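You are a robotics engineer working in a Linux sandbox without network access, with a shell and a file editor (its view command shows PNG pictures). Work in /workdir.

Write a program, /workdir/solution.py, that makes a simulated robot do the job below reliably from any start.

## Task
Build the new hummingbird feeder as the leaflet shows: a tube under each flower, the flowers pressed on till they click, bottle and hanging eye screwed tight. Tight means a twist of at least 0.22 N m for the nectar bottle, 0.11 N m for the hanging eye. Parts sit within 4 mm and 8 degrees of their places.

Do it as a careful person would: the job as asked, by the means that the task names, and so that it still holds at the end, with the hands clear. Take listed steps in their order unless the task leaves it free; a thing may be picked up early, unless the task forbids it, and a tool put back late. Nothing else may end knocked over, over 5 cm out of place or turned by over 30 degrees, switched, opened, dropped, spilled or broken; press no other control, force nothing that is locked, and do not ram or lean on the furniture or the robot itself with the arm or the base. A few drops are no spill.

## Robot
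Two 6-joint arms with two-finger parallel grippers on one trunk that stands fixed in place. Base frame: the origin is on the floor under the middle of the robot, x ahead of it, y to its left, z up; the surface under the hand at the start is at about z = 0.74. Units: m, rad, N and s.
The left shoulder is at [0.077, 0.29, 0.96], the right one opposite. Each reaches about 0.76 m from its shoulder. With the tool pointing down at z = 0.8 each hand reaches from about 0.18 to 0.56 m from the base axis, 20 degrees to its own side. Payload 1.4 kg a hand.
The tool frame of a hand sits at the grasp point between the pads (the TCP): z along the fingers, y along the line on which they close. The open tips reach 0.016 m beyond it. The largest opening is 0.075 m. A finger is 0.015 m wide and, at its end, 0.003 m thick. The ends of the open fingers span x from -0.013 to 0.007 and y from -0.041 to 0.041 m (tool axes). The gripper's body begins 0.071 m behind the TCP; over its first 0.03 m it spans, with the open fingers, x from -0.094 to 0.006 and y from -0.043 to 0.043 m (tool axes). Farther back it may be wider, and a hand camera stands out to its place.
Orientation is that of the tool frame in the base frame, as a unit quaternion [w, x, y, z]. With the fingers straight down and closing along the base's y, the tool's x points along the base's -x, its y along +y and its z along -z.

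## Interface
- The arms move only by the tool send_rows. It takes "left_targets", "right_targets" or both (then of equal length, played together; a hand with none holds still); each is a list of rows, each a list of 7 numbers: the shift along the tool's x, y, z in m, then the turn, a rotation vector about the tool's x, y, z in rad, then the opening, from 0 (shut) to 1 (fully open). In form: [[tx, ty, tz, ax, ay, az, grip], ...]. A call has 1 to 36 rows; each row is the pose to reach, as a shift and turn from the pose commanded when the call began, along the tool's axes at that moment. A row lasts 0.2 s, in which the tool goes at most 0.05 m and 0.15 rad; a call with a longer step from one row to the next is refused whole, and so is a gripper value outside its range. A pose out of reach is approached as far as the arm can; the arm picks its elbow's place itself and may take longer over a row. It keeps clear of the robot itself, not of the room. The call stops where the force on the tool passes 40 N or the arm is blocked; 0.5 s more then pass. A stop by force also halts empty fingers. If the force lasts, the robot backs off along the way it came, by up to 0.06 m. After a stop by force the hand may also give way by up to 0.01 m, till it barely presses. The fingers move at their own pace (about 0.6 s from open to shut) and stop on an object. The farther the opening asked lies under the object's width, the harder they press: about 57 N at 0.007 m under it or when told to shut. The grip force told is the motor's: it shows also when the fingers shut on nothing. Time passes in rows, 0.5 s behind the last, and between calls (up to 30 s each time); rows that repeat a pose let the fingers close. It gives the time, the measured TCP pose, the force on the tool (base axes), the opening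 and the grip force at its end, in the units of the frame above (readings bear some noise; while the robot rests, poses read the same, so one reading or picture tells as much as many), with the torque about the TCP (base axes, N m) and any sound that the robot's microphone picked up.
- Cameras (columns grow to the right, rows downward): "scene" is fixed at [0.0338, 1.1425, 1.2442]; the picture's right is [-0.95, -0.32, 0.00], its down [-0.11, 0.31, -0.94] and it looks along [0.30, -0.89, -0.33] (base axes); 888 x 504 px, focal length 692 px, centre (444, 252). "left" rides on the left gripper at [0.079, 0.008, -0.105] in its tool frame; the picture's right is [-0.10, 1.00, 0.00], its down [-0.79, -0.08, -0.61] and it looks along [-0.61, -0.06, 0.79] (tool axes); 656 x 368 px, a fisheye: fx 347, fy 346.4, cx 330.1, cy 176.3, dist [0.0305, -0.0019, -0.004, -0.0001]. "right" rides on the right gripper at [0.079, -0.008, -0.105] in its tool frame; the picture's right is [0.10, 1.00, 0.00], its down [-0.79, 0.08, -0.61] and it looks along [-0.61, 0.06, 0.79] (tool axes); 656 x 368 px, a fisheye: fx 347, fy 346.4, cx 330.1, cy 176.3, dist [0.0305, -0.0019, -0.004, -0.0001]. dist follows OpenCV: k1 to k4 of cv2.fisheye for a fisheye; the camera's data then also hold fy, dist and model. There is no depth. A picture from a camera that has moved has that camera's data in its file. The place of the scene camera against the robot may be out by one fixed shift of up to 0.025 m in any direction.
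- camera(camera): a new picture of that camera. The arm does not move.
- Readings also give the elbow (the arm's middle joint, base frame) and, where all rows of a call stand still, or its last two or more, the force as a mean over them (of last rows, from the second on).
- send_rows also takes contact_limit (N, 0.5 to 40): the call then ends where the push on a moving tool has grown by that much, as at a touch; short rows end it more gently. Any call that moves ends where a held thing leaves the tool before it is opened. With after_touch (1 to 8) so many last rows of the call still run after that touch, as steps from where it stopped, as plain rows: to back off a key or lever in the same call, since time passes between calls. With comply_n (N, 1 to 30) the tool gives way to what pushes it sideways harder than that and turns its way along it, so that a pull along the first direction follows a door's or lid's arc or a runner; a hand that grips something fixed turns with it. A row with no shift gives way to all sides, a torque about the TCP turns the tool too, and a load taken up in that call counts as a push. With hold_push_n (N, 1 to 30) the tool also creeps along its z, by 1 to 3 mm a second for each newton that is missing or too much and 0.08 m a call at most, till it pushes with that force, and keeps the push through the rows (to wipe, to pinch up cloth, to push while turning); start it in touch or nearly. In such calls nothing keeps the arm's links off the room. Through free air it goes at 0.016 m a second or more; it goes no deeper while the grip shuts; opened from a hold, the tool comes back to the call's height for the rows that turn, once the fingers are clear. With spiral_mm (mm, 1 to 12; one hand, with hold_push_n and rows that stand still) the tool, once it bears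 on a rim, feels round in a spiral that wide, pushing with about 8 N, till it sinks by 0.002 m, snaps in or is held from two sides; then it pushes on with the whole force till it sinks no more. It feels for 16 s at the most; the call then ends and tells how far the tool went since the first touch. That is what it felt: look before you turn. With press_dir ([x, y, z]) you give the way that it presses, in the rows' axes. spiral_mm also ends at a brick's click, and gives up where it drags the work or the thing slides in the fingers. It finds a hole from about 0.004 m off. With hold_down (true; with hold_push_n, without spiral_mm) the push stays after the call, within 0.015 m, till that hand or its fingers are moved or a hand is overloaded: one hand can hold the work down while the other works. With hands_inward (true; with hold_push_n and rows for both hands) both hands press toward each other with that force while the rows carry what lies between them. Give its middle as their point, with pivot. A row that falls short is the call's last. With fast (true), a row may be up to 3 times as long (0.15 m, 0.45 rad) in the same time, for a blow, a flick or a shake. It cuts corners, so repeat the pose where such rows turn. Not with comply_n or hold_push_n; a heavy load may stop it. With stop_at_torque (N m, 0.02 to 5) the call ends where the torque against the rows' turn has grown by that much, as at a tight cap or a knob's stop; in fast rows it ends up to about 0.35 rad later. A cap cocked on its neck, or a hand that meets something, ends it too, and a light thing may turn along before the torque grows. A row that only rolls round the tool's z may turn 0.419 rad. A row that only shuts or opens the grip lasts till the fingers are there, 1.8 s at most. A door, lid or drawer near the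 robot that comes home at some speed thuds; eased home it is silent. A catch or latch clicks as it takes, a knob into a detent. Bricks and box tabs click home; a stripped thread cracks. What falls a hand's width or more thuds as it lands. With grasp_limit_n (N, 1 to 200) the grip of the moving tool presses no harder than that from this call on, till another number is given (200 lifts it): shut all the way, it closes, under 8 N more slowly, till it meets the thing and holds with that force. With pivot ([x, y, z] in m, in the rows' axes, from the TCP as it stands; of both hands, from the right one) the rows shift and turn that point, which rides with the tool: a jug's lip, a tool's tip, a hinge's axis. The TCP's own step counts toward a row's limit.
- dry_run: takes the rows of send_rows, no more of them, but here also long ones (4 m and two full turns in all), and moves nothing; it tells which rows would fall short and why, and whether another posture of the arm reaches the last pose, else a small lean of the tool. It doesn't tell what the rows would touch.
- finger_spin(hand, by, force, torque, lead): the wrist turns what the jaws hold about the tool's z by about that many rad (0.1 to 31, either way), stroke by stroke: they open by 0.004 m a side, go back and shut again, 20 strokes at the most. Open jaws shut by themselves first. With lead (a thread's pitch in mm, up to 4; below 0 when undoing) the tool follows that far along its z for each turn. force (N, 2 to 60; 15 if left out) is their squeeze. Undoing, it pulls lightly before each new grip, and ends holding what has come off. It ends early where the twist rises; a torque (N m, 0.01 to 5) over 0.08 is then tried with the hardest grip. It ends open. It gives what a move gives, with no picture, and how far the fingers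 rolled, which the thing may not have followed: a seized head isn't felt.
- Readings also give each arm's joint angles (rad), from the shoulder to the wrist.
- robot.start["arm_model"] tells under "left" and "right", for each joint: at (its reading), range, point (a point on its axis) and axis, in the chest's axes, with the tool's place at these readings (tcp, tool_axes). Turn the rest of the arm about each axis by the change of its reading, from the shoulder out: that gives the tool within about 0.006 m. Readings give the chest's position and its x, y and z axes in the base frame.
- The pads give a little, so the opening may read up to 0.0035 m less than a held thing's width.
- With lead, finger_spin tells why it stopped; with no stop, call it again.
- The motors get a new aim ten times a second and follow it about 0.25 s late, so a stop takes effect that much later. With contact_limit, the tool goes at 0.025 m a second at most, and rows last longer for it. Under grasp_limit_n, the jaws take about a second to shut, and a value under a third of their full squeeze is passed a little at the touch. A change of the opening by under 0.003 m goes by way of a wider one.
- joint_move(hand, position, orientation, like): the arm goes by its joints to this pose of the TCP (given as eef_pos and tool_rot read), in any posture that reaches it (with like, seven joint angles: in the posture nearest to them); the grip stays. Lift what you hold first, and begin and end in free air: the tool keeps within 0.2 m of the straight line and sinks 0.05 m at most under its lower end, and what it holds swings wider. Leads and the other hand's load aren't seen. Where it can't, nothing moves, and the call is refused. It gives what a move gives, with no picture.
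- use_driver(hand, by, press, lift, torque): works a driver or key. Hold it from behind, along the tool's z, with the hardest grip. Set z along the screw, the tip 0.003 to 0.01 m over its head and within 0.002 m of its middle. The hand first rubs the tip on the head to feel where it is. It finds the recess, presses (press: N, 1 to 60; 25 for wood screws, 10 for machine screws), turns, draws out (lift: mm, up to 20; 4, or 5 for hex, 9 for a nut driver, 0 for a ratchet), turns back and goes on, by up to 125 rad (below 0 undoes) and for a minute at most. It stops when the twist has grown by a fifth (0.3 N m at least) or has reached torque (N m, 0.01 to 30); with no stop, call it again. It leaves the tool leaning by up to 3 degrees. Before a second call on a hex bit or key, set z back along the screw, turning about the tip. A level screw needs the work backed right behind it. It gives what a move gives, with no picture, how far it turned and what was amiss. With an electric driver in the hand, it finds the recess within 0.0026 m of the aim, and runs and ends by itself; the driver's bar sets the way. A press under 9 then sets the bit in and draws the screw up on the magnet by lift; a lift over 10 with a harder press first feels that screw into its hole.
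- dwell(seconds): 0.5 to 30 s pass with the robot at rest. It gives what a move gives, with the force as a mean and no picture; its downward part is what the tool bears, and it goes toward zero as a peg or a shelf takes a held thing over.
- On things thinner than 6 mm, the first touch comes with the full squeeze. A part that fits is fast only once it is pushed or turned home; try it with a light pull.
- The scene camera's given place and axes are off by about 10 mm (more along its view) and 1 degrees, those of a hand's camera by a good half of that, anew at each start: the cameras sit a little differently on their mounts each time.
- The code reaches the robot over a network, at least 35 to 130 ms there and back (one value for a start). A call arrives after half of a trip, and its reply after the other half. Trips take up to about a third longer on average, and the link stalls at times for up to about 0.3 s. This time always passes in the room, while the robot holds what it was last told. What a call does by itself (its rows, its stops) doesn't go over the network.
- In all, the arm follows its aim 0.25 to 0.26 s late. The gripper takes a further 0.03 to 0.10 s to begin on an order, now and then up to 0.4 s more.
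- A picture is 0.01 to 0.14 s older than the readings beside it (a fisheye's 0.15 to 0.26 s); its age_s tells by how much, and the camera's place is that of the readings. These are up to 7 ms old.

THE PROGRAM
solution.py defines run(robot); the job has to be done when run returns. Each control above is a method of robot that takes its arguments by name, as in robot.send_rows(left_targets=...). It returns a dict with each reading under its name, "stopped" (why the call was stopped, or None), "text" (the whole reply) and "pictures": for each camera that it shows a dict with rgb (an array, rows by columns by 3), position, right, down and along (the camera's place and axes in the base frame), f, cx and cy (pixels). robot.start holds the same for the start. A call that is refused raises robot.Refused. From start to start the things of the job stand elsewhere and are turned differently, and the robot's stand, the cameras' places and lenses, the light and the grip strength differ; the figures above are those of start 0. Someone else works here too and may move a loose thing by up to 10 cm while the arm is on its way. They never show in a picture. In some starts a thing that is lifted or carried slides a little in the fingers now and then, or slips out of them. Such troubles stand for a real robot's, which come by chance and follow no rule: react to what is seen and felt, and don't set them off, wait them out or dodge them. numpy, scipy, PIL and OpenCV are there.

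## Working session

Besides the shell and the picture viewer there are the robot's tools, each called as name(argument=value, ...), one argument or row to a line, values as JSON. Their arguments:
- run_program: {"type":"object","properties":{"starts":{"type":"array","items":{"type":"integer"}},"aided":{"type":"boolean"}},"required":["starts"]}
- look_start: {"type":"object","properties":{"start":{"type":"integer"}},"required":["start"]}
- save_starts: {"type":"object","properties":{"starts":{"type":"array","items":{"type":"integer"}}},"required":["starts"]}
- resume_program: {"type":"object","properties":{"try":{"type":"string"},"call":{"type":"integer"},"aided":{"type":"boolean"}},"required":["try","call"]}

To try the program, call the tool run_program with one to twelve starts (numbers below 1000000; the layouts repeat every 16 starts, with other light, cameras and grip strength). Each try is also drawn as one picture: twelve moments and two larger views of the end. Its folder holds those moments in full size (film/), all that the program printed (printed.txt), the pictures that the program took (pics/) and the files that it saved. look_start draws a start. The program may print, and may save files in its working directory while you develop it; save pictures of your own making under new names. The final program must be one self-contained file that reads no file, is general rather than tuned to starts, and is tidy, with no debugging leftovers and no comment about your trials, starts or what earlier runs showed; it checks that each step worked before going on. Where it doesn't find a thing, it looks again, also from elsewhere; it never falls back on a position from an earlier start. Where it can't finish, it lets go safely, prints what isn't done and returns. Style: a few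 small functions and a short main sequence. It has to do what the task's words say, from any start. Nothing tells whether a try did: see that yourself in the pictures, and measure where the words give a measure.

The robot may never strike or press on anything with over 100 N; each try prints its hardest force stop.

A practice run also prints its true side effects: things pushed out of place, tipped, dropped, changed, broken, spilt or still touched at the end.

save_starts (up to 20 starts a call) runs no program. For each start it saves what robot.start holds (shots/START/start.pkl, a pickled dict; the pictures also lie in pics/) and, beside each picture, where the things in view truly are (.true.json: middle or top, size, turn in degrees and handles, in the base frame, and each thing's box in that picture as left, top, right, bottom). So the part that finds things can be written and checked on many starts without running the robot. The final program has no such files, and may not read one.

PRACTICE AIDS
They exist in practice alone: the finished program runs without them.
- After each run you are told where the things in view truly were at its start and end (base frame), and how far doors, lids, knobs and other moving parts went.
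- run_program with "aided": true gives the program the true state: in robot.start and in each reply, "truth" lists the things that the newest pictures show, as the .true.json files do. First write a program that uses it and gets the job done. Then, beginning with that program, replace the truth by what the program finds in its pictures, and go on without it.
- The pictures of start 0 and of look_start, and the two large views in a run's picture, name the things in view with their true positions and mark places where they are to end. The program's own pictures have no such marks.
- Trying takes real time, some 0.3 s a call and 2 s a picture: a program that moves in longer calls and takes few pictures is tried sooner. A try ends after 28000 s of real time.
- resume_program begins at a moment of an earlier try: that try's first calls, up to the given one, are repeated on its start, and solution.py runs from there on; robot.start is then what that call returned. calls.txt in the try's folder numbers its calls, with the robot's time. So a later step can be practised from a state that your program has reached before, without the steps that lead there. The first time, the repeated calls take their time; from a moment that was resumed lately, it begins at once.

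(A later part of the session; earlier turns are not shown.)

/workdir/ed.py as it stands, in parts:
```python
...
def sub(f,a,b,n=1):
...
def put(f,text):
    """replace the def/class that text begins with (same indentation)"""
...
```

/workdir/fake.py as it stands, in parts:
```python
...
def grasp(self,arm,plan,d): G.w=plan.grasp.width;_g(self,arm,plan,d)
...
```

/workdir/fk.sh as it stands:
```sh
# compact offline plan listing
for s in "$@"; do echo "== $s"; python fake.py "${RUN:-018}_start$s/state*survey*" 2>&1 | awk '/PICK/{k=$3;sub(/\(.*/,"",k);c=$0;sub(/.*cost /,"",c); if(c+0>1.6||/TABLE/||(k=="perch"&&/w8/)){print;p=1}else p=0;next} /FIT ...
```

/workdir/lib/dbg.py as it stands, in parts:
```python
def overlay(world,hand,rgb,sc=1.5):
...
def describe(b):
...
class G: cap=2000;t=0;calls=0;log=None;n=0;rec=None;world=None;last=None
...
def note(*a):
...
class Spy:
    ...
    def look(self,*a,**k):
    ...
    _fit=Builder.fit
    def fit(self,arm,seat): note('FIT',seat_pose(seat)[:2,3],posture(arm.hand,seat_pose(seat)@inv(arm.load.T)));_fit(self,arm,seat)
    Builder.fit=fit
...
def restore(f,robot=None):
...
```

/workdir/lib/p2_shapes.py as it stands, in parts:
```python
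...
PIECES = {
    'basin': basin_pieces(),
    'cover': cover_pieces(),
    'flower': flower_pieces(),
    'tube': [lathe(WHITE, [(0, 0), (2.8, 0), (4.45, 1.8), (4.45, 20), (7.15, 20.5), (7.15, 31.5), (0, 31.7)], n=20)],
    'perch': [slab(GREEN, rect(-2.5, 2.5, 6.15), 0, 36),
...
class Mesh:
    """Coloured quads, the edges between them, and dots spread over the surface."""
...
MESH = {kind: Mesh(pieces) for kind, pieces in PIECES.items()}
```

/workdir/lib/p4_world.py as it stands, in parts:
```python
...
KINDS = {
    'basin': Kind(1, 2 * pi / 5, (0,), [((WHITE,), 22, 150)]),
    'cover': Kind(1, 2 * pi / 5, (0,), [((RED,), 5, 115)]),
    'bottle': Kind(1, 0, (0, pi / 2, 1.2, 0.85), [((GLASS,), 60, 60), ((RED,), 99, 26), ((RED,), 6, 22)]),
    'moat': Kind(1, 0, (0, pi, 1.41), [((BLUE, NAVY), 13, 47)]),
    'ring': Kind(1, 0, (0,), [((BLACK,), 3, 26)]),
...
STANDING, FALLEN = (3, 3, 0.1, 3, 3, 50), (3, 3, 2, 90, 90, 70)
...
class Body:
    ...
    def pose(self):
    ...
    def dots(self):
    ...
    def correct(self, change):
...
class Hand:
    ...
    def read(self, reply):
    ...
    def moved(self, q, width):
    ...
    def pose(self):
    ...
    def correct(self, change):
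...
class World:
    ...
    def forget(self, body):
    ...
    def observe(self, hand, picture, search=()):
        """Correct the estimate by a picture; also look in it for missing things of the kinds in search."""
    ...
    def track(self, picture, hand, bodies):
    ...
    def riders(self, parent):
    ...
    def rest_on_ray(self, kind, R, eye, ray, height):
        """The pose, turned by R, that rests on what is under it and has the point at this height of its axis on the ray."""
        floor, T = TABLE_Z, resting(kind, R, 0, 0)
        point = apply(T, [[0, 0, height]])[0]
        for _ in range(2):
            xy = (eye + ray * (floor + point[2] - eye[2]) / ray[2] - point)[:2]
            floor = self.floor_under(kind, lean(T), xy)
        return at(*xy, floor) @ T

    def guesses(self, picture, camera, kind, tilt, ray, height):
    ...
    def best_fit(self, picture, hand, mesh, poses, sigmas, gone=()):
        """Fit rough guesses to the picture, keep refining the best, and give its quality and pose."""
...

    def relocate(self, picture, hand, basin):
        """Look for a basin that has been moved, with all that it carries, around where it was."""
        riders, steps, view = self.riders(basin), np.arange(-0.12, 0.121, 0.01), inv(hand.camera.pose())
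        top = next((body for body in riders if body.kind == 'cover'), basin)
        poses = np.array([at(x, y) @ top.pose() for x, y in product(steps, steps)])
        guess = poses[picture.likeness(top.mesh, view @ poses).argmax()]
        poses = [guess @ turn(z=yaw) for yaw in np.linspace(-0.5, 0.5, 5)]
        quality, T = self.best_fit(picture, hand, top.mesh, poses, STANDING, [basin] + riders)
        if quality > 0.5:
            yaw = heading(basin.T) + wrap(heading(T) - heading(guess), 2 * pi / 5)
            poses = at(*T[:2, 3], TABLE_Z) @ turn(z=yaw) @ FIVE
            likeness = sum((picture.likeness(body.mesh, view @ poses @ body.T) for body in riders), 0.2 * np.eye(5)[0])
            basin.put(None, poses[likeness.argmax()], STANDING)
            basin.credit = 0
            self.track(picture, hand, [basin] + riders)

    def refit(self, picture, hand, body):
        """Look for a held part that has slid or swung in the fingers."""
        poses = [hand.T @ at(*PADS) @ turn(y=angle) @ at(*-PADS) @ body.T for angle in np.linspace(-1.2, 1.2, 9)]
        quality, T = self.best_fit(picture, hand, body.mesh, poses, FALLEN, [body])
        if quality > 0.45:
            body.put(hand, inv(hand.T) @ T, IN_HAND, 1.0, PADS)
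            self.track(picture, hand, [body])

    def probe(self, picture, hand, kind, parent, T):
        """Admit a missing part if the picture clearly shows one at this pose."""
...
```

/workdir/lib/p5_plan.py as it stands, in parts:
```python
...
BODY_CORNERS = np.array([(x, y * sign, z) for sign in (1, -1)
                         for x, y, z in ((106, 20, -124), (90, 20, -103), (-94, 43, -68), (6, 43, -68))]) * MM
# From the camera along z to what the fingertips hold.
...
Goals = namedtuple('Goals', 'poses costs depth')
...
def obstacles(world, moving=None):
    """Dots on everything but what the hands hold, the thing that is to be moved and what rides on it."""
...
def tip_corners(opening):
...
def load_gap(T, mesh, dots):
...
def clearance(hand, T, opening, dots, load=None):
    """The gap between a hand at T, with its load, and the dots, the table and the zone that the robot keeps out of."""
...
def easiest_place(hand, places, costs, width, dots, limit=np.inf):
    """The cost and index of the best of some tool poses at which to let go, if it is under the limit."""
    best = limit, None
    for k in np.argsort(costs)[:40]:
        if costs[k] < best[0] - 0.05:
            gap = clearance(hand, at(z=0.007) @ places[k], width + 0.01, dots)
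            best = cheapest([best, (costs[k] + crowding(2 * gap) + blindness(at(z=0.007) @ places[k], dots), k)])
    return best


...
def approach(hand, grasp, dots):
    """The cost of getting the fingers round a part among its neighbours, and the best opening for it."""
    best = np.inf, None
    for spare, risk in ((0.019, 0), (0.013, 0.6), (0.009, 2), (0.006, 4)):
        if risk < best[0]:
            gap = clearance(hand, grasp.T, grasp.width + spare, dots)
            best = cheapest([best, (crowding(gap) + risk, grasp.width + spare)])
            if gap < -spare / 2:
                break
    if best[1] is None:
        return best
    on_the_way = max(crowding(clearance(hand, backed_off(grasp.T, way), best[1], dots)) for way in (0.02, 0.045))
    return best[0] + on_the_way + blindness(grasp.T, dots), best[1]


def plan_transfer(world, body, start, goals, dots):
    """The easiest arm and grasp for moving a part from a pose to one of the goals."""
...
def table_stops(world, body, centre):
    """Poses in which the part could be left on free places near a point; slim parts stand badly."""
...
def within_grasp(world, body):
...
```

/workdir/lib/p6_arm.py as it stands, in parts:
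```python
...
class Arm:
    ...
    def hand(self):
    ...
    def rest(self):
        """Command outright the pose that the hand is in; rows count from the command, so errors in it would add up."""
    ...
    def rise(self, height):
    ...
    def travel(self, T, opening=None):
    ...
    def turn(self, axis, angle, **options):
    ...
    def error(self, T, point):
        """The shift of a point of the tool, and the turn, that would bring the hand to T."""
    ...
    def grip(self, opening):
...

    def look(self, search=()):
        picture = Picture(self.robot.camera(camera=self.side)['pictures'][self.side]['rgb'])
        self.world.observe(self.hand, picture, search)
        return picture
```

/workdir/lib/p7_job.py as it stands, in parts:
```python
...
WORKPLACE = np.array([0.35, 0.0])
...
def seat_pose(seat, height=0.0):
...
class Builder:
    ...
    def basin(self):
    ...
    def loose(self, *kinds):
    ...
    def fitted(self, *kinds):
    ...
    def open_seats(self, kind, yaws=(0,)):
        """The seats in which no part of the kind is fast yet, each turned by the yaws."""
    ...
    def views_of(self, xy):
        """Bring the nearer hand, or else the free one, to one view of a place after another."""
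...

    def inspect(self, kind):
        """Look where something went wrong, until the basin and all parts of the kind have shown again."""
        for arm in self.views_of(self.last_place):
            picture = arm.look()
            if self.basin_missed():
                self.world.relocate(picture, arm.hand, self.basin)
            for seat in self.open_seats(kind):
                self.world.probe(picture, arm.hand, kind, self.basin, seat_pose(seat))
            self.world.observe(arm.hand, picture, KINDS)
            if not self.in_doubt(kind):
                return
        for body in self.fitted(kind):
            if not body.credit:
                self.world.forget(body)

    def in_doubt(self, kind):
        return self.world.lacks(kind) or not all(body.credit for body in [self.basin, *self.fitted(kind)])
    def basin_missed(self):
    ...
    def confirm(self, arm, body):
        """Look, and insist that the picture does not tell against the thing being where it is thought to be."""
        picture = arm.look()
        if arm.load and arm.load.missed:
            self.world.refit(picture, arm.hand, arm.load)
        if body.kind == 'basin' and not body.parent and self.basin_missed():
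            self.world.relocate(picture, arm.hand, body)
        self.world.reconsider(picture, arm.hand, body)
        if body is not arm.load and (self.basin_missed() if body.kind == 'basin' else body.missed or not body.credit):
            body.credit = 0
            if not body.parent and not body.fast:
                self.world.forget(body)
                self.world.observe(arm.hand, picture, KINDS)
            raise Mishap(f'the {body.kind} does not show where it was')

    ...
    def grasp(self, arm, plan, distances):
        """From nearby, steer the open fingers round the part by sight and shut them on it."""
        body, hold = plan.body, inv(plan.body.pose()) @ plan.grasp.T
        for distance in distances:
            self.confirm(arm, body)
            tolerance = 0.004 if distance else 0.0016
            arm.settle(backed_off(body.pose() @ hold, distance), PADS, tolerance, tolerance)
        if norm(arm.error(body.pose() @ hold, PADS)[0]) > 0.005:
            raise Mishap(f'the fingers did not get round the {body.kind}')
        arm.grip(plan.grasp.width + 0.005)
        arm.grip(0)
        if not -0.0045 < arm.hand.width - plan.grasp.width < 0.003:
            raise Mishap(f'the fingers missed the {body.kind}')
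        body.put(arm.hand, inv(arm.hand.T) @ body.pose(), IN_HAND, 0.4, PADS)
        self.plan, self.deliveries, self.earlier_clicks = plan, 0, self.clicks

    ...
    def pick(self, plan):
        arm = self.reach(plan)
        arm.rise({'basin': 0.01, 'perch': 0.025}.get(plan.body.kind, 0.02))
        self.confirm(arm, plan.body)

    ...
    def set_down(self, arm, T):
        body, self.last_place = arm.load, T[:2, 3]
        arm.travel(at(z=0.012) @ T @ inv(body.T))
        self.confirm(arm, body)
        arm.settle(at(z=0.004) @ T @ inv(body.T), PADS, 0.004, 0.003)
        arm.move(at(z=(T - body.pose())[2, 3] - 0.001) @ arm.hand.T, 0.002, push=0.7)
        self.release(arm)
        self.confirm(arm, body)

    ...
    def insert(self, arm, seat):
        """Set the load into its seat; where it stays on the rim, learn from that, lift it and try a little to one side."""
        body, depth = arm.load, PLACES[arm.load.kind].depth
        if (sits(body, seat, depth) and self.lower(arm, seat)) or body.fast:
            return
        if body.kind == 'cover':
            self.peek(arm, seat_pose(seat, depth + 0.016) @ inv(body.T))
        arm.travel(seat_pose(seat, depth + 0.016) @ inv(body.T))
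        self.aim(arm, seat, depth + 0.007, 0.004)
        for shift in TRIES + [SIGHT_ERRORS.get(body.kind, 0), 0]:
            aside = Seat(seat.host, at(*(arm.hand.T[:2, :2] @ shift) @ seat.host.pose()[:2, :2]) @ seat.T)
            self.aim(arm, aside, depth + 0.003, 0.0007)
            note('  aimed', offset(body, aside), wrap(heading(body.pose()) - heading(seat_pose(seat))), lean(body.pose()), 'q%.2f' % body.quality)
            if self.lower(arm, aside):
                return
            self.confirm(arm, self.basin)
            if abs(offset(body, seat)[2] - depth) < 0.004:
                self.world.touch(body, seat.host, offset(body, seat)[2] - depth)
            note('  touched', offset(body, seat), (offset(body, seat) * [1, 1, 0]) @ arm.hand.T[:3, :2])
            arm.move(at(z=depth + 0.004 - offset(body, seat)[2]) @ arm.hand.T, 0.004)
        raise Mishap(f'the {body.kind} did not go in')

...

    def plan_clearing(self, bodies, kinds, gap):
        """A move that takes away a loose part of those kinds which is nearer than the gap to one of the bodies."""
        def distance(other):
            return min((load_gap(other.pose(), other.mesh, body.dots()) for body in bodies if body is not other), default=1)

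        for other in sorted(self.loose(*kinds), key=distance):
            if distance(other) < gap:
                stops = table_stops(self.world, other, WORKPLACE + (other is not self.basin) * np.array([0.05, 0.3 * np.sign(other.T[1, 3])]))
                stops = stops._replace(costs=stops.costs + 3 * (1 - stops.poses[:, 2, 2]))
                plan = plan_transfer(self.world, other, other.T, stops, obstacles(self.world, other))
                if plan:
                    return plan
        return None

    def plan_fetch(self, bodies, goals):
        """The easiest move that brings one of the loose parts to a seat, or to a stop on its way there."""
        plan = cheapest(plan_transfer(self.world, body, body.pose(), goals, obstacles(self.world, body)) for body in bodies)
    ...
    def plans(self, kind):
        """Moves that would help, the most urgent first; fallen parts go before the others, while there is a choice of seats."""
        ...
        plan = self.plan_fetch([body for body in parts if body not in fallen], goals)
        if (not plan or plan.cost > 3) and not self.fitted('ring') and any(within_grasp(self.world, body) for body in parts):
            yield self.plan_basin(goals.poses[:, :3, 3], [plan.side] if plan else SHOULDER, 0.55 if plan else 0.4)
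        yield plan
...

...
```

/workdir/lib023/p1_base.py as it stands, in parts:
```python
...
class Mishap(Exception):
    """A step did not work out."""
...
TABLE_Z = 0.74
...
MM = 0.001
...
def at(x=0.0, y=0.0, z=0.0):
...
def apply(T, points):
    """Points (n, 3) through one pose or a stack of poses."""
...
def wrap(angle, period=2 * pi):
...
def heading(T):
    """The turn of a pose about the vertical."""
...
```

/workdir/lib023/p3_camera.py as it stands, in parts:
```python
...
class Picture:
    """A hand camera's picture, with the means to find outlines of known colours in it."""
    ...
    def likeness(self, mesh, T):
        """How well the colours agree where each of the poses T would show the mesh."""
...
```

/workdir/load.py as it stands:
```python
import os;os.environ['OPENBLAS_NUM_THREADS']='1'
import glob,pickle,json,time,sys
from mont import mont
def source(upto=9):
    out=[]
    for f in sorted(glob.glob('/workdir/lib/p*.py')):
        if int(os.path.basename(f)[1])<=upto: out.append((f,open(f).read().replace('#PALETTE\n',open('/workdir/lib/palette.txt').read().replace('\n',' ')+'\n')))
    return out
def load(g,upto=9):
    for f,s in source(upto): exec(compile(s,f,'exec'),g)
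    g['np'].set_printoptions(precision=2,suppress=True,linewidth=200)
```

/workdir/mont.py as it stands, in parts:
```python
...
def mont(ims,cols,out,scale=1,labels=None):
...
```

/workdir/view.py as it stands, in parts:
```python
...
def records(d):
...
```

View /workdir/v/m.png

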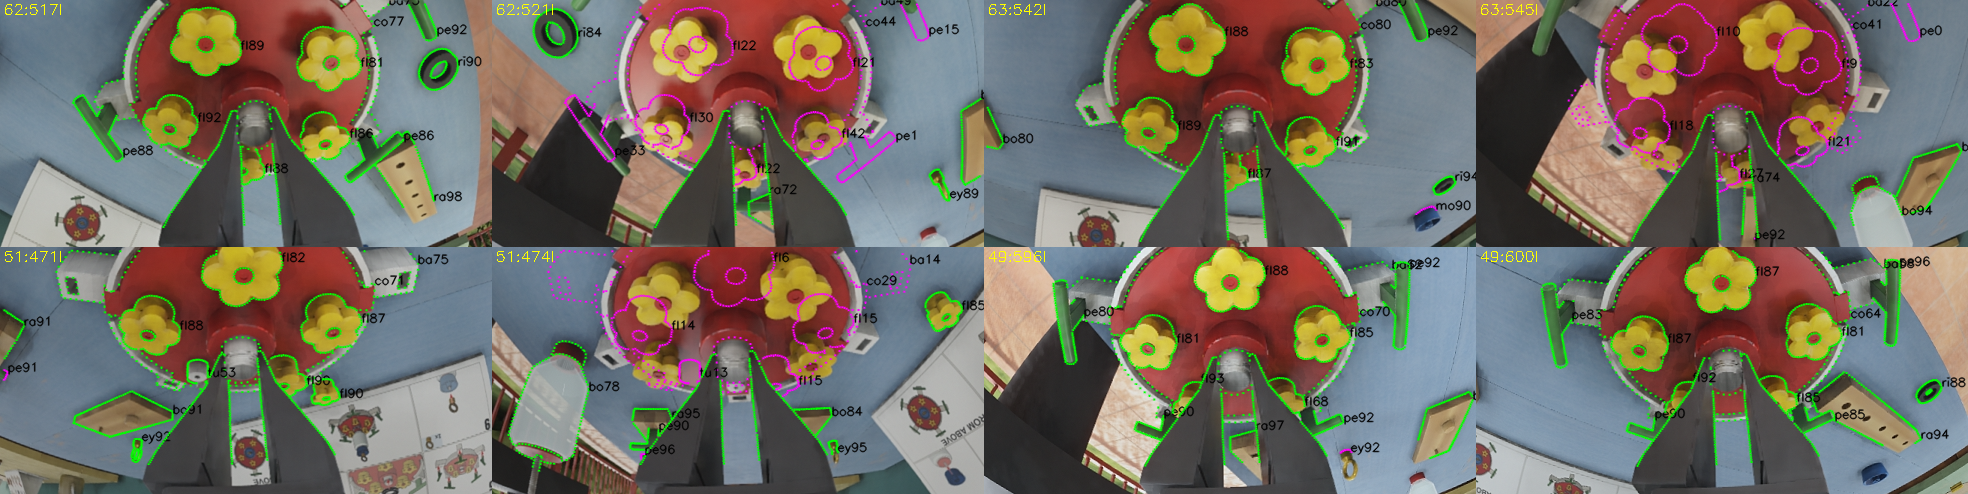

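```bash
cd /workdir && cat > e.py <<'E'
from ed import *
put('p4','''
    def relocate(self, picture, hand, basin):
        """Look for a basin that may have been moved or turned, with all that it carries, around where it was."""
        parts, view = [basin] + self.riders(basin), inv(hand.camera.pose())
        layout = [(body.kind, inv(basin.T) @ body.pose()) for body in parts]

        def likeliest(T, steps, yaws, layout, bonus=0):
            poses = np.array([at(x, y) @ T @ turn(z=yaw) for x, y, yaw in product(steps, steps, yaws)])
            return poses[np.argmax(sum(picture.likeness(MESH[kind], view @ poses @ own) for kind, own in layout) + bonus)]

        T = likeliest(basin.T, np.linspace(-0.12, 0.12, 25), [0], [part for part in layout if part[0] == 'cover'] or layout)
        T = likeliest(T, np.linspace(-0.016, 0.016, 9), np.linspace(-0.6, 0.6, 13), layout)
        whole = Mesh([(colours, apply(own, rings * MM) / MM) for kind, own in layout for colours, rings in PIECES[kind]])
        quality, T = self.best_fit(picture, hand, whole, [T @ turn(z=yaw) for yaw in (0, -0.4, 0.4)], STANDING, parts)
        if quality > 0.4:
            T = at(*T[:2, 3], TABLE_Z) @ turn(z=heading(basin.T) + wrap(heading(T) - heading(basin.T), 2 * pi / 5))
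            basin.put(None, T, STANDING)
            basin.credit = 0
            self.track(picture, hand, [basin])
            basin.T = likeliest(basin.T, [0], np.arange(5) * 2 * pi / 5, layout, 0.25 * np.eye(5)[0])
            self.track(picture, hand, parts)
        note('  relocated', quality, basin.T[:2, 3], '%.0f' % np.degrees(heading(basin.T)))
''')
sub('p6','''    def look(self, search=()):
''','''    def look(self, search=()):
        """Take a picture and learn from it; a stretched arm needs a moment to come to rest."""
        if self.hand.q[2] < 0.72:
            self.hand.read(self.robot.dwell(seconds=1))
''')
sub('p5',"(-94, 43, -68)","(-94, 43, -62)")
sub('p5',"""            gap = clearance(hand, at(z=0.007) @ places[k], width + 0.01, dots)
""","""            higher = dots[dots[:, 2] > apply(places[k], tip_corners(width))[:, 2].min() + 0.005]
            gap = min(clearance(hand, at(z=0.007) @ places[k], width + 0.01, dots), clearance(hand, places[k], width + 0.01, higher))
""")
sub('p5',"((0.019, 0), (0.013, 0.6), (0.009, 2), (0.006, 4)):\n        if risk < best[0]:","((0.032, -0.1), (0.019, 0), (0.013, 0.6), (0.009, 2), (0.006, 4)):\n        if risk < best[0] and (risk >= 0 or grasp.width < 0.015):")
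sub('p7',"""        if body.kind == 'basin' and not body.parent and self.basin_missed():
            self.world.relocate(picture, arm.hand, body)
""","")
put('p7','''
    def inspect(self, kind):
        """Look where something went wrong, until the basin and all parts of the kind have shown again."""
        for arm in self.views_of(self.last_place if self.basin.credit else self.basin.T[:2, 3]):
            picture = arm.look()
            if self.basin_missed() or any(body.missed and body.fast for body in self.fitted(kind)):
                self.world.relocate(picture, arm.hand, self.basin)
            for seat in self.open_seats(kind):
                self.world.probe(picture, arm.hand, kind, self.basin, seat_pose(seat))
            self.world.observe(arm.hand, picture, KINDS)
            if not self.in_doubt(kind):
                return
        for body in self.fitted(kind):
            if self.basin.credit and not body.credit and not (body.fast and kind == 'flower'):
                self.world.forget(body)
''')
sub('p7',"""        arm.grip(0)
        if not -0.0045""","""        for _ in range(2):
            if arm.opening or arm.hand.width > plan.grasp.width + 0.003:
                arm.grip(0)
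        note('  width', arm.hand.width)
        if not -0.0045""")
sub('p7',"arm.rise({'basin': 0.01, 'perch': 0.025}.get(plan.body.kind, 0.02))","arm.rise({'basin': 0.04, 'perch': 0.025}.get(plan.body.kind, 0.02))")
sub('p7',"arm.travel(at(z=0.012) @ T @ inv(body.T))","arm.travel(at(z=0.04 if body is self.basin else 0.016) @ T @ inv(body.T))")
sub('p7',"""        raise Mishap(f'the {body.kind} did not go in')""","""        self.basin.credit = 0
        raise Mishap(f'the {body.kind} did not go in')""")
put('p7','''
    def plan_clearing(self, bodies, kinds, gap):
        """A move that takes a loose part of those kinds, which is nearer than the gap to one of the bodies, well away from it."""
        def distance(other, T):
            return min((load_gap(T, other.mesh, body.dots()) for body in bodies if body is not other), default=1)

        for other in sorted(self.loose(*kinds), key=lambda other: distance(other, other.T)):
            if distance(other, other.T) < gap:
                aside = np.array([0.05, 0.3 * np.sign(other.T[1, 3])]) * (other is not self.basin)
                poses, costs, _ = table_stops(self.world, other, WORKPLACE + aside)
                costs += [3 * (1 - T[2, 2]) if distance(other, T) > gap + 0.01 else np.inf for T in poses]
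                plan = plan_transfer(self.world, other, other.T, Goals(poses, costs, 0), obstacles(self.world, other))
                if plan:
                    return plan
        return None
''')
sub('p7',"""        if (not plan or plan.cost > 3) and not self.fitted('ring') and any(within_grasp(self.world, body) for body in parts):
""","""        if (not plan or plan.cost > 2.5) and not self.fitted('ring') and any(within_grasp(self.world, body) for body in parts):
            yield self.plan_clearing([self.basin], ['bottle'], 0.02)
""")
sub('dbg',"    def fit(self,arm,seat): note(","    def fit(self,arm,seat): note(")
E
python e.py; cat > rl.py <<'E'
# rl.py RUN start:statecall:piccall ...
from load import *
load(globals());exec(open('lib/dbg.py').read());G.log=sys.stdout
exec(open('view.py').read().split("exec(open('lib/dbg.py').read())")[1].split("if __name__")[0])
ims=[]
for a in sys.argv[2:]:
    s,c=a.split(':');d=f'runs/{sys.argv[1]}_start{s}';r=min(records(d),key=lambda r:abs(r['call']-int(c)))
    st=[f for f in sorted(glob.glob(d+'/state*')) if int(os.path.basename(f)[6:10])<=r['call']+12][-1]
    b=restore(st[5:]);w=b.world;h=w.hands[r['side']];h.moved(r['q'],r['w']);h.error[:]=r['err'];h.correct(np.zeros(15))
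    pic=Picture(cv2.imread(r['file'])[:,:,::-1]);w.observe(h,pic);t=time.time();print(a,st[-20:],describe(b.basin),end='');w.relocate(pic,h,b.basin);print('  %.1fs'%(time.time()-t))
    ims.append(overlay(w,h,pic.rgb,1)[:330])
mont(ims,3,'v/m.png',1,sys.argv[2:])
E
python rl.py 024 55:567 63:581 51:490 62:720 52:295 62:528
```

```text
55:567 state_0570_perch.pkl basin(353 -68 772 l0 h148 c0)570 t0   relocated 636.2 [354.9 -66.2] -36
  0.8s
63:581 state_0586_perch.pkl basin(360 13 773 l0 h-107 c0)586 t0   relocated 668.1 [357.7 10.3] -93
  0.7s
51:490 tate_0494_flower.pkl basin(525 82 772 l0 h-54 c0)494 t0   relocated 572.9 [525.6 77.9] -86
  0.4s
62:720 state_0720_perch.pkl basin(369 -14 773 l0 h-140 c2)720 t0   relocated 630.1 [368.8 -14.1] -140
  1.0s
52:295 /state_0301_tube.pkl basin(406 -109 773 l0 h84 c2)301 t0   relocated 0 [406.3 -109.6] 84
  0.2s
62:528 state_0528_perch.pkl basin(372 -11 773 l0 h-140 c2)528 t0   relocated 0 [371.6 -10.9] -140
  0.5s
```

View /workdir/v/m.png

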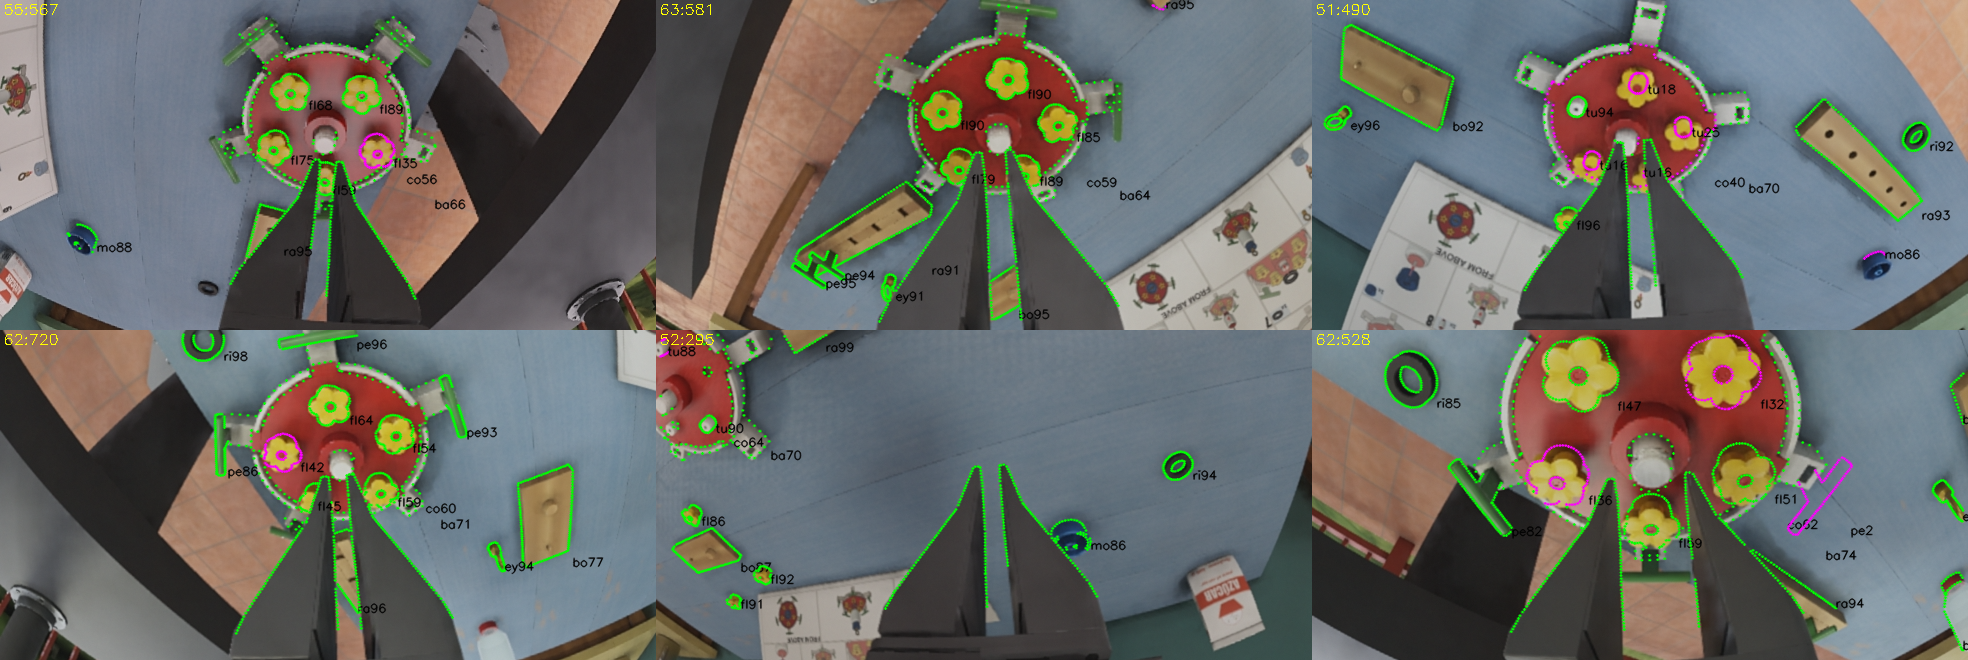

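```bash
cd /workdir && python fake.py "024_start62/state_0812*" perch | cut -c1-120 | head; ls runs/024_start52 | grep state | tail -2; python fake.py "024_start52/state_032*" tube | cut -c1-120| head -5; (RUN=024 sh fk.sh 55 62 63 51 > /tmp/a.txt &  RUN=024 sh fk.sh 52 59 56 > /tmp/b.txt; RUN=023 sh fk.sh 34 >> /tmp/b.txt; wait); cat /tmp/a.txt /tmp/b.txt | cut -d' ' -f2-
```

```text
812 t0 PICK basin(426 24 773 l0 h-120 c2) left tilt 7 w18 o37 cost 0.3 TO TABLE
818 t1 SET [485.0 80.0] lean 0 left tilt 7 r477 q3 1.01 q5 0.0 q6 0.1
824 t1 PICK perch(367 -128 742 l87 h105 c2) right tilt 0 w56 o65 cost 14.1 TO TABLE
831 t4 SET [415.0 -250.6] lean 90 right tilt -3 r365 q3 1.88 q5 0.1 q6 -1.1
837 t4 PICK perch(415 -230 743 l90 h90 c2) right tilt -35 w56 o75 cost 7.1 TO TABLE
843 t5 SET [420.0 -120.0] lean 0 right tilt 55 r389 q3 2.55 q5 0.5 q6 0.5
849 t5 PICK perch(420 -120 761 l0 h0 c2) left tilt 28 w56 o75 cost 0.6 
856 t5 FIT [554.5 2.8] left tilt 28 r573 q3 0.95 q5 0.2 q6 0.4
865 t5 END missing {'ring': 1, 'bottle': 1, 'moat': 1, 'eye': 1}
state_0314_tube.pkl
state_0323_tube.pkl
323 t0 HOPELESS tube no hand can get at the tube
324 t1 END missing {'tube': 3, 'flower': 5, 'perch': 5, 'ring': 1, 'bottle': 1, 'moat': 1, 'eye': 1}
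55
t3 HOPELESS tube no tube is to be seen
t4 HOPELESS flower there is no seat for a flower
t4 PICK basin(477 -64 773 l0 h-0 c2) right tilt 7 w18 o37 cost 5.0 TO TABLE
t5 SET [350.0 -60.0] lean 0 right tilt 7 r377 q3 1.80 q5 -0.1 q6 -1.6
t7 END missing {'tube': 1, 'flower': 1}
62
t0 PICK basin(537 24 773 l0 h39 c2) left tilt 21 w18 o37 cost 7.0 TO TABLE
t1 SET [425.0 25.0] lean 0 left tilt 21 r454 q3 1.64 q5 0.0 q6 0.1
t4 PICK basin(425 25 772 l0 h39 c2) left tilt 7 w18 o37 cost 5.3 TO TABLE
t5 SET [370.0 -10.0] lean 0 left tilt 7 r438 q3 1.43 q5 0.1 q6 1.4
t7 END missing {}
63
t1 PICK basin(533 -17 773 l0 h4 c2) left tilt 28 w18 o37 cost 7.5 TO TABLE
t1 SET [495.0 80.0] lean 0 left tilt 28 r483 q3 1.60 q5 -0.0 q6 -0.0
t3 PICK flower(672 -238 749 l0 h105 c2) right tilt 42 w30 o49 cost 2.5 
t3 FIT [544.9 83.4] right tilt 42 r613 q3 1.11 q5 0.1 q6 0.1
t3 PICK basin(495 80 772 l0 h4 c2) left tilt 7 w18 o37 cost 6.0 TO TABLE
t4 SET [355.0 15.0] lean 0 left tilt 7 r409 q3 1.52 q5 0.1 q6 0.7
t6 PICK moat(670 465 753 l0 h1 c2) left tilt 42 w52 o70 cost 2.0 
t6 FIT [355.0 15.0] left tilt 42 r405 q3 2.07 q5 -0.1 q6 -0.1
t7 END missing {}
51
t2 PICK flower(540 -294 749 l0 h43 c2) right tilt 35 w30 o49 cost 2.0 
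t2 FIT [552.6 29.1] right tilt 35 r588 q3 0.87 q5 0.0 q6 0.0
t2 PICK flower(408 -365 749 l0 h74 c2) right tilt 35 w30 o49 cost 2.1 
t2 FIT [490.0 100.6] right tilt 35 r583 q3 0.89 q5 -0.2 q6 -0.3
t2 PICK flower(542 -217 749 l0 h99 c2) right tilt 14 w30 o49 cost 2.4 TO TABLE
t11 SET [505.0 -115.0] lean 0 right tilt 14 r479 q3 1.10 q5 0.1 q6 0.2
t11 PICK flower(693 89 749 l0 h55 c2) left tilt 49 w30 o49 cost 5.5 TO TABLE
t13 SET [385.0 105.0] lean 0 left tilt 49 r373 q3 2.49 q5 0.4 q6 0.3
t13 PICK perch(424 -162 765 l0 h89 c2) left tilt 35 w56 o75 cost 2.3 
t13 FIT [443.7 128.2] left tilt 35 r416 q3 2.11 q5 0.1 q6 0.1
t13 PICK basin(533 75 773 l0 h5 c2) left tilt 28 w18 o37 cost 8.8 TO TABLE
t14 SET [520.0 80.0] lean 0 left tilt 28 r508 q3 1.10 q5 0.4 q6 1.0
t15 PICK perch(422 -300 765 l0 h89 c2) right tilt 42 w8 o40 cost 6.6 
t16 FIT [596.3 9.4] right tilt 42 r614 q3 0.80 q5 -0.2 q6 -0.3
t16 PICK perch(423 -254 765 l0 h89 c2) right tilt 28 w8 o40 cost 8.4 
t18 FIT [416.8 92.3] right tilt 28 r527 q3 1.08 q5 -0.3 q6 -0.6
t19 PICK eye(714 -247 760 l0 h96 c2) right tilt 52 w28 o47 cost 3.2 TO TABLE
t19 SET [385.0 -50.0] lean 0 right tilt 52 r403 q3 2.42 q5 0.1 q6 0.1
t20 END missing {}
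52
t2 PICK tube(721 262 756 l0 h-0 c2) left tilt 42 w14 o46 cost 2.2 
t2 FIT [495.8 -84.0] left tilt 42 r575 q3 1.54 q5 0.2 q6 0.2
t2 PICK tube(655 -46 756 l0 h-1 c2) right tilt 42 w14 o46 cost 2.7 
t6 FIT [508.2 -178.3] right tilt 42 r459 q3 2.10 q5 0.1 q6 0.1
t6 PICK basin(487 -133 773 l0 h7 c2) right tilt 7 w18 o37 cost 7.5 TO TABLE
t10 SET [400.0 -110.0] lean 0 right tilt 7 r388 q3 1.70 q5 -0.1 q6 -0.8
t10 PICK tube(716 122 756 l0 h2 c2) left tilt 56 w14 o46 cost 6.8 TO TABLE
t13 SET [500.0 240.0] lean 0 left tilt 56 r437 q3 2.51 q5 -0.2 q6 -0.1
t13 PICK flower(702 -282 749 l0 h49 c2) right tilt 42 w30 o49 cost 2.3 
t13 FIT [401.3 -160.0] right tilt 42 r363 q3 2.51 q5 0.1 q6 0.2
t14 PICK flower(756 -451 749 l0 h85 c2) right tilt 52 w30 o49 cost 13.4 TO TABLE
t15 SET [435.0 -265.0] lean 0 right tilt 52 r359 q3 2.70 q5 -0.0 q6 0.0
t17 PICK moat(770 202 753 l0 h-1 c2) left tilt 54 w52 o70 cost 3.1 TO TABLE
t18 SET [500.0 240.0] lean 0 left tilt 54 r438 q3 2.43 q5 0.4 q6 0.3
t19 END missing {}
59
t1 PICK flower(252 -61 749 l0 h74 c2) right tilt -7 w30 o49 cost 0.7 TO TABLE
t1 SET [380.0 -300.0] lean 0 right tilt -7 r320 q3 1.75 q5 -0.0 q6 -0.1
t1 PICK tube(279 -57 746 l82 h-99 c2) right tilt 42 w14 o46 cost 3.9 
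t9 FIT [375.6 -135.1] right tilt -40 r359 q3 1.34 q5 0.5 q6 -0.8
t14 PICK bottle(345 -216 766 l89 h-177 c2) right tilt 21 w56 o75 cost 3.0 TO TABLE
t17 SET [235.0 -130.0] lean 0 right tilt -68 r242 q3 2.10 q5 -1.0 q6 0.6
t19 END missing {}
56
t5 PICK flower(192 -22 749 l0 h15 c2) left tilt -21 w31 o50 cost 3.5 
t9 FIT [356.5 85.2] left tilt -21 r367 q3 1.35 q5 0.3 q6 -0.7
t9 PICK flower(207 -183 749 l0 h41 c2) right tilt -14 w31 o44 cost 4.0 
t12 FIT [398.1 43.6] right tilt -14 r482 q3 1.25 q5 -0.3 q6 1.6
t15 END missing {}
34
t2 PICK tube(401 245 756 l0 h0 c2) left tilt 35 w14 o46 cost 2.0 
t2 FIT [518.6 -63.3] left tilt 35 r580 q3 1.19 q5 -0.2 q6 -0.2
t2 PICK basin(501 -17 773 l0 h3 c2) left tilt 21 w18 o37 cost 6.7 TO TABLE
t2 SET [395.0 -15.0] lean 0 left tilt 21 r456 q3 1.63 q5 -0.1 q6 -0.0
t3 PICK flower(281 -347 749 l0 h32 c2) right tilt 0 w31 o50 cost 1.8 
t3 FIT [412.7 -61.8] right tilt -0 r425 q3 1.15 q5 -0.0 q6 0.2
t3 PICK flower(510 -487 749 l0 h62 c2) right tilt 14 w30 o49 cost 1.8 
t4 FIT [444.9 -12.7] right tilt 14 r478 q3 1.21 q5 -0.0 q6 0.0
t5 PICK bottle(608 -94 766 l90 h84 c2) right tilt -14 w56 o75 cost 4.7 TO TABLE
t6 SET [462.4 -266.8] lean 90 right tilt -14 r421 q3 1.98 q5 -0.2 q6 1.8
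t7 PICK bottle(470 -200 767 l90 h84 c2) right tilt -7 w56 o75 cost 3.2 TO TABLE
t8 SET [442.4 -296.8] lean 90 right tilt -7 r398 q3 1.73 q5 -0.1 q6 1.8
t8 PICK bottle(450 -230 767 l90 h84 c2) right tilt -21 w56 o75 cost 3.0 TO TABLE
t9 SET [445.0 -210.0] lean 0 right tilt 69 r386 q3 2.67 q5 -0.5 q6 -0.1
t12 END missing {}
```

```bash
cd /workdir && ls && wc -l lib/*.py && python build.py dev && ls -la solution.py && cat rep.sh && cat build.py
```

```text
__pycache__
bias.py
build.py
c0.py
carve.py
cm.py
d1.py
d2.py
d3.py
dev_dither.py
dev_exp.py
dev_full.py
di.py
di2.py
e.py
ed.py
err.pkl
f1.pkl
fake.py
finger.pkl
fit1.py
fitfinger.py
fitlib.py
fk.sh
fl.py
fq.py
fr.py
fr2.py
fr3.py
ft.py
k0.py
kp.py
lay.py
lib
lib018
lib023
load.py
m1.py
m2.py
mo.py
mont.py
mv.py
pal0.py
pal1.py
par.pkl
ph.py
pics
rec.pkl
rec0.pkl
rep.sh
rl.py
roc.py
roc2.py
runs
s1.py
s2.py
s3.py
s4.py
s5.py
s6.py
s7.py
sc.py
shapefit.py
shots
solution.py
src
stall.py
start0
sv.py
t1.py
t2.py
t3.py
tab.py
top.log
tr.py
v
view.py
zb.py
   103 lib/dbg.py
   150 lib/p1_base.py
   151 lib/p2_shapes.py
   180 lib/p3_camera.py
   403 lib/p4_world.py
   325 lib/p5_plan.py
   147 lib/p6_arm.py
   541 lib/p7_job.py
  2000 total
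2018 lines
-rw-r--r-- 1 agent agent 102384 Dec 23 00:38 solution.py
for d in runs/$1_start*; do echo == ${d##*start}; grep -E "MISHAP|HOPE|END|DROP|Error|SURVEY|cpu|heard.*(crack|thud|pop)" $d/log.txt | cut -c1-130; done; python tab.py $1 cover tube flower perch ring bottle moat eye | grep -v '^  [0-9]* $'
# build.py [dev [extra.py]]
import sys,re,textwrap,glob
parts=[open(f).read().rstrip('\n') for f in sorted(glob.glob('lib/p*.py'))]
s='\n\n\n'.join(parts).replace('#PALETTE\n',open('lib/palette.txt').read().rstrip('\n')+'\n')+'\n'
if len(sys.argv)>1:
    s+='\nimport pickle,sys,time,os,glob\n'+open('lib/dbg.py').read().split('def restore')[0]+(open(sys.argv[2]).read() if len(sys.argv)>2 else '')+'\nrun=guarded(run)\n'
else:
    s=re.sub(r'^ *(note|checkpoint)\(.*\n','',s,flags=re.M).replace(' as mishap:',':')
open('solution.py','w').write(s);compile(s,'solution.py','exec');print(len(s.splitlines()),'lines')
```

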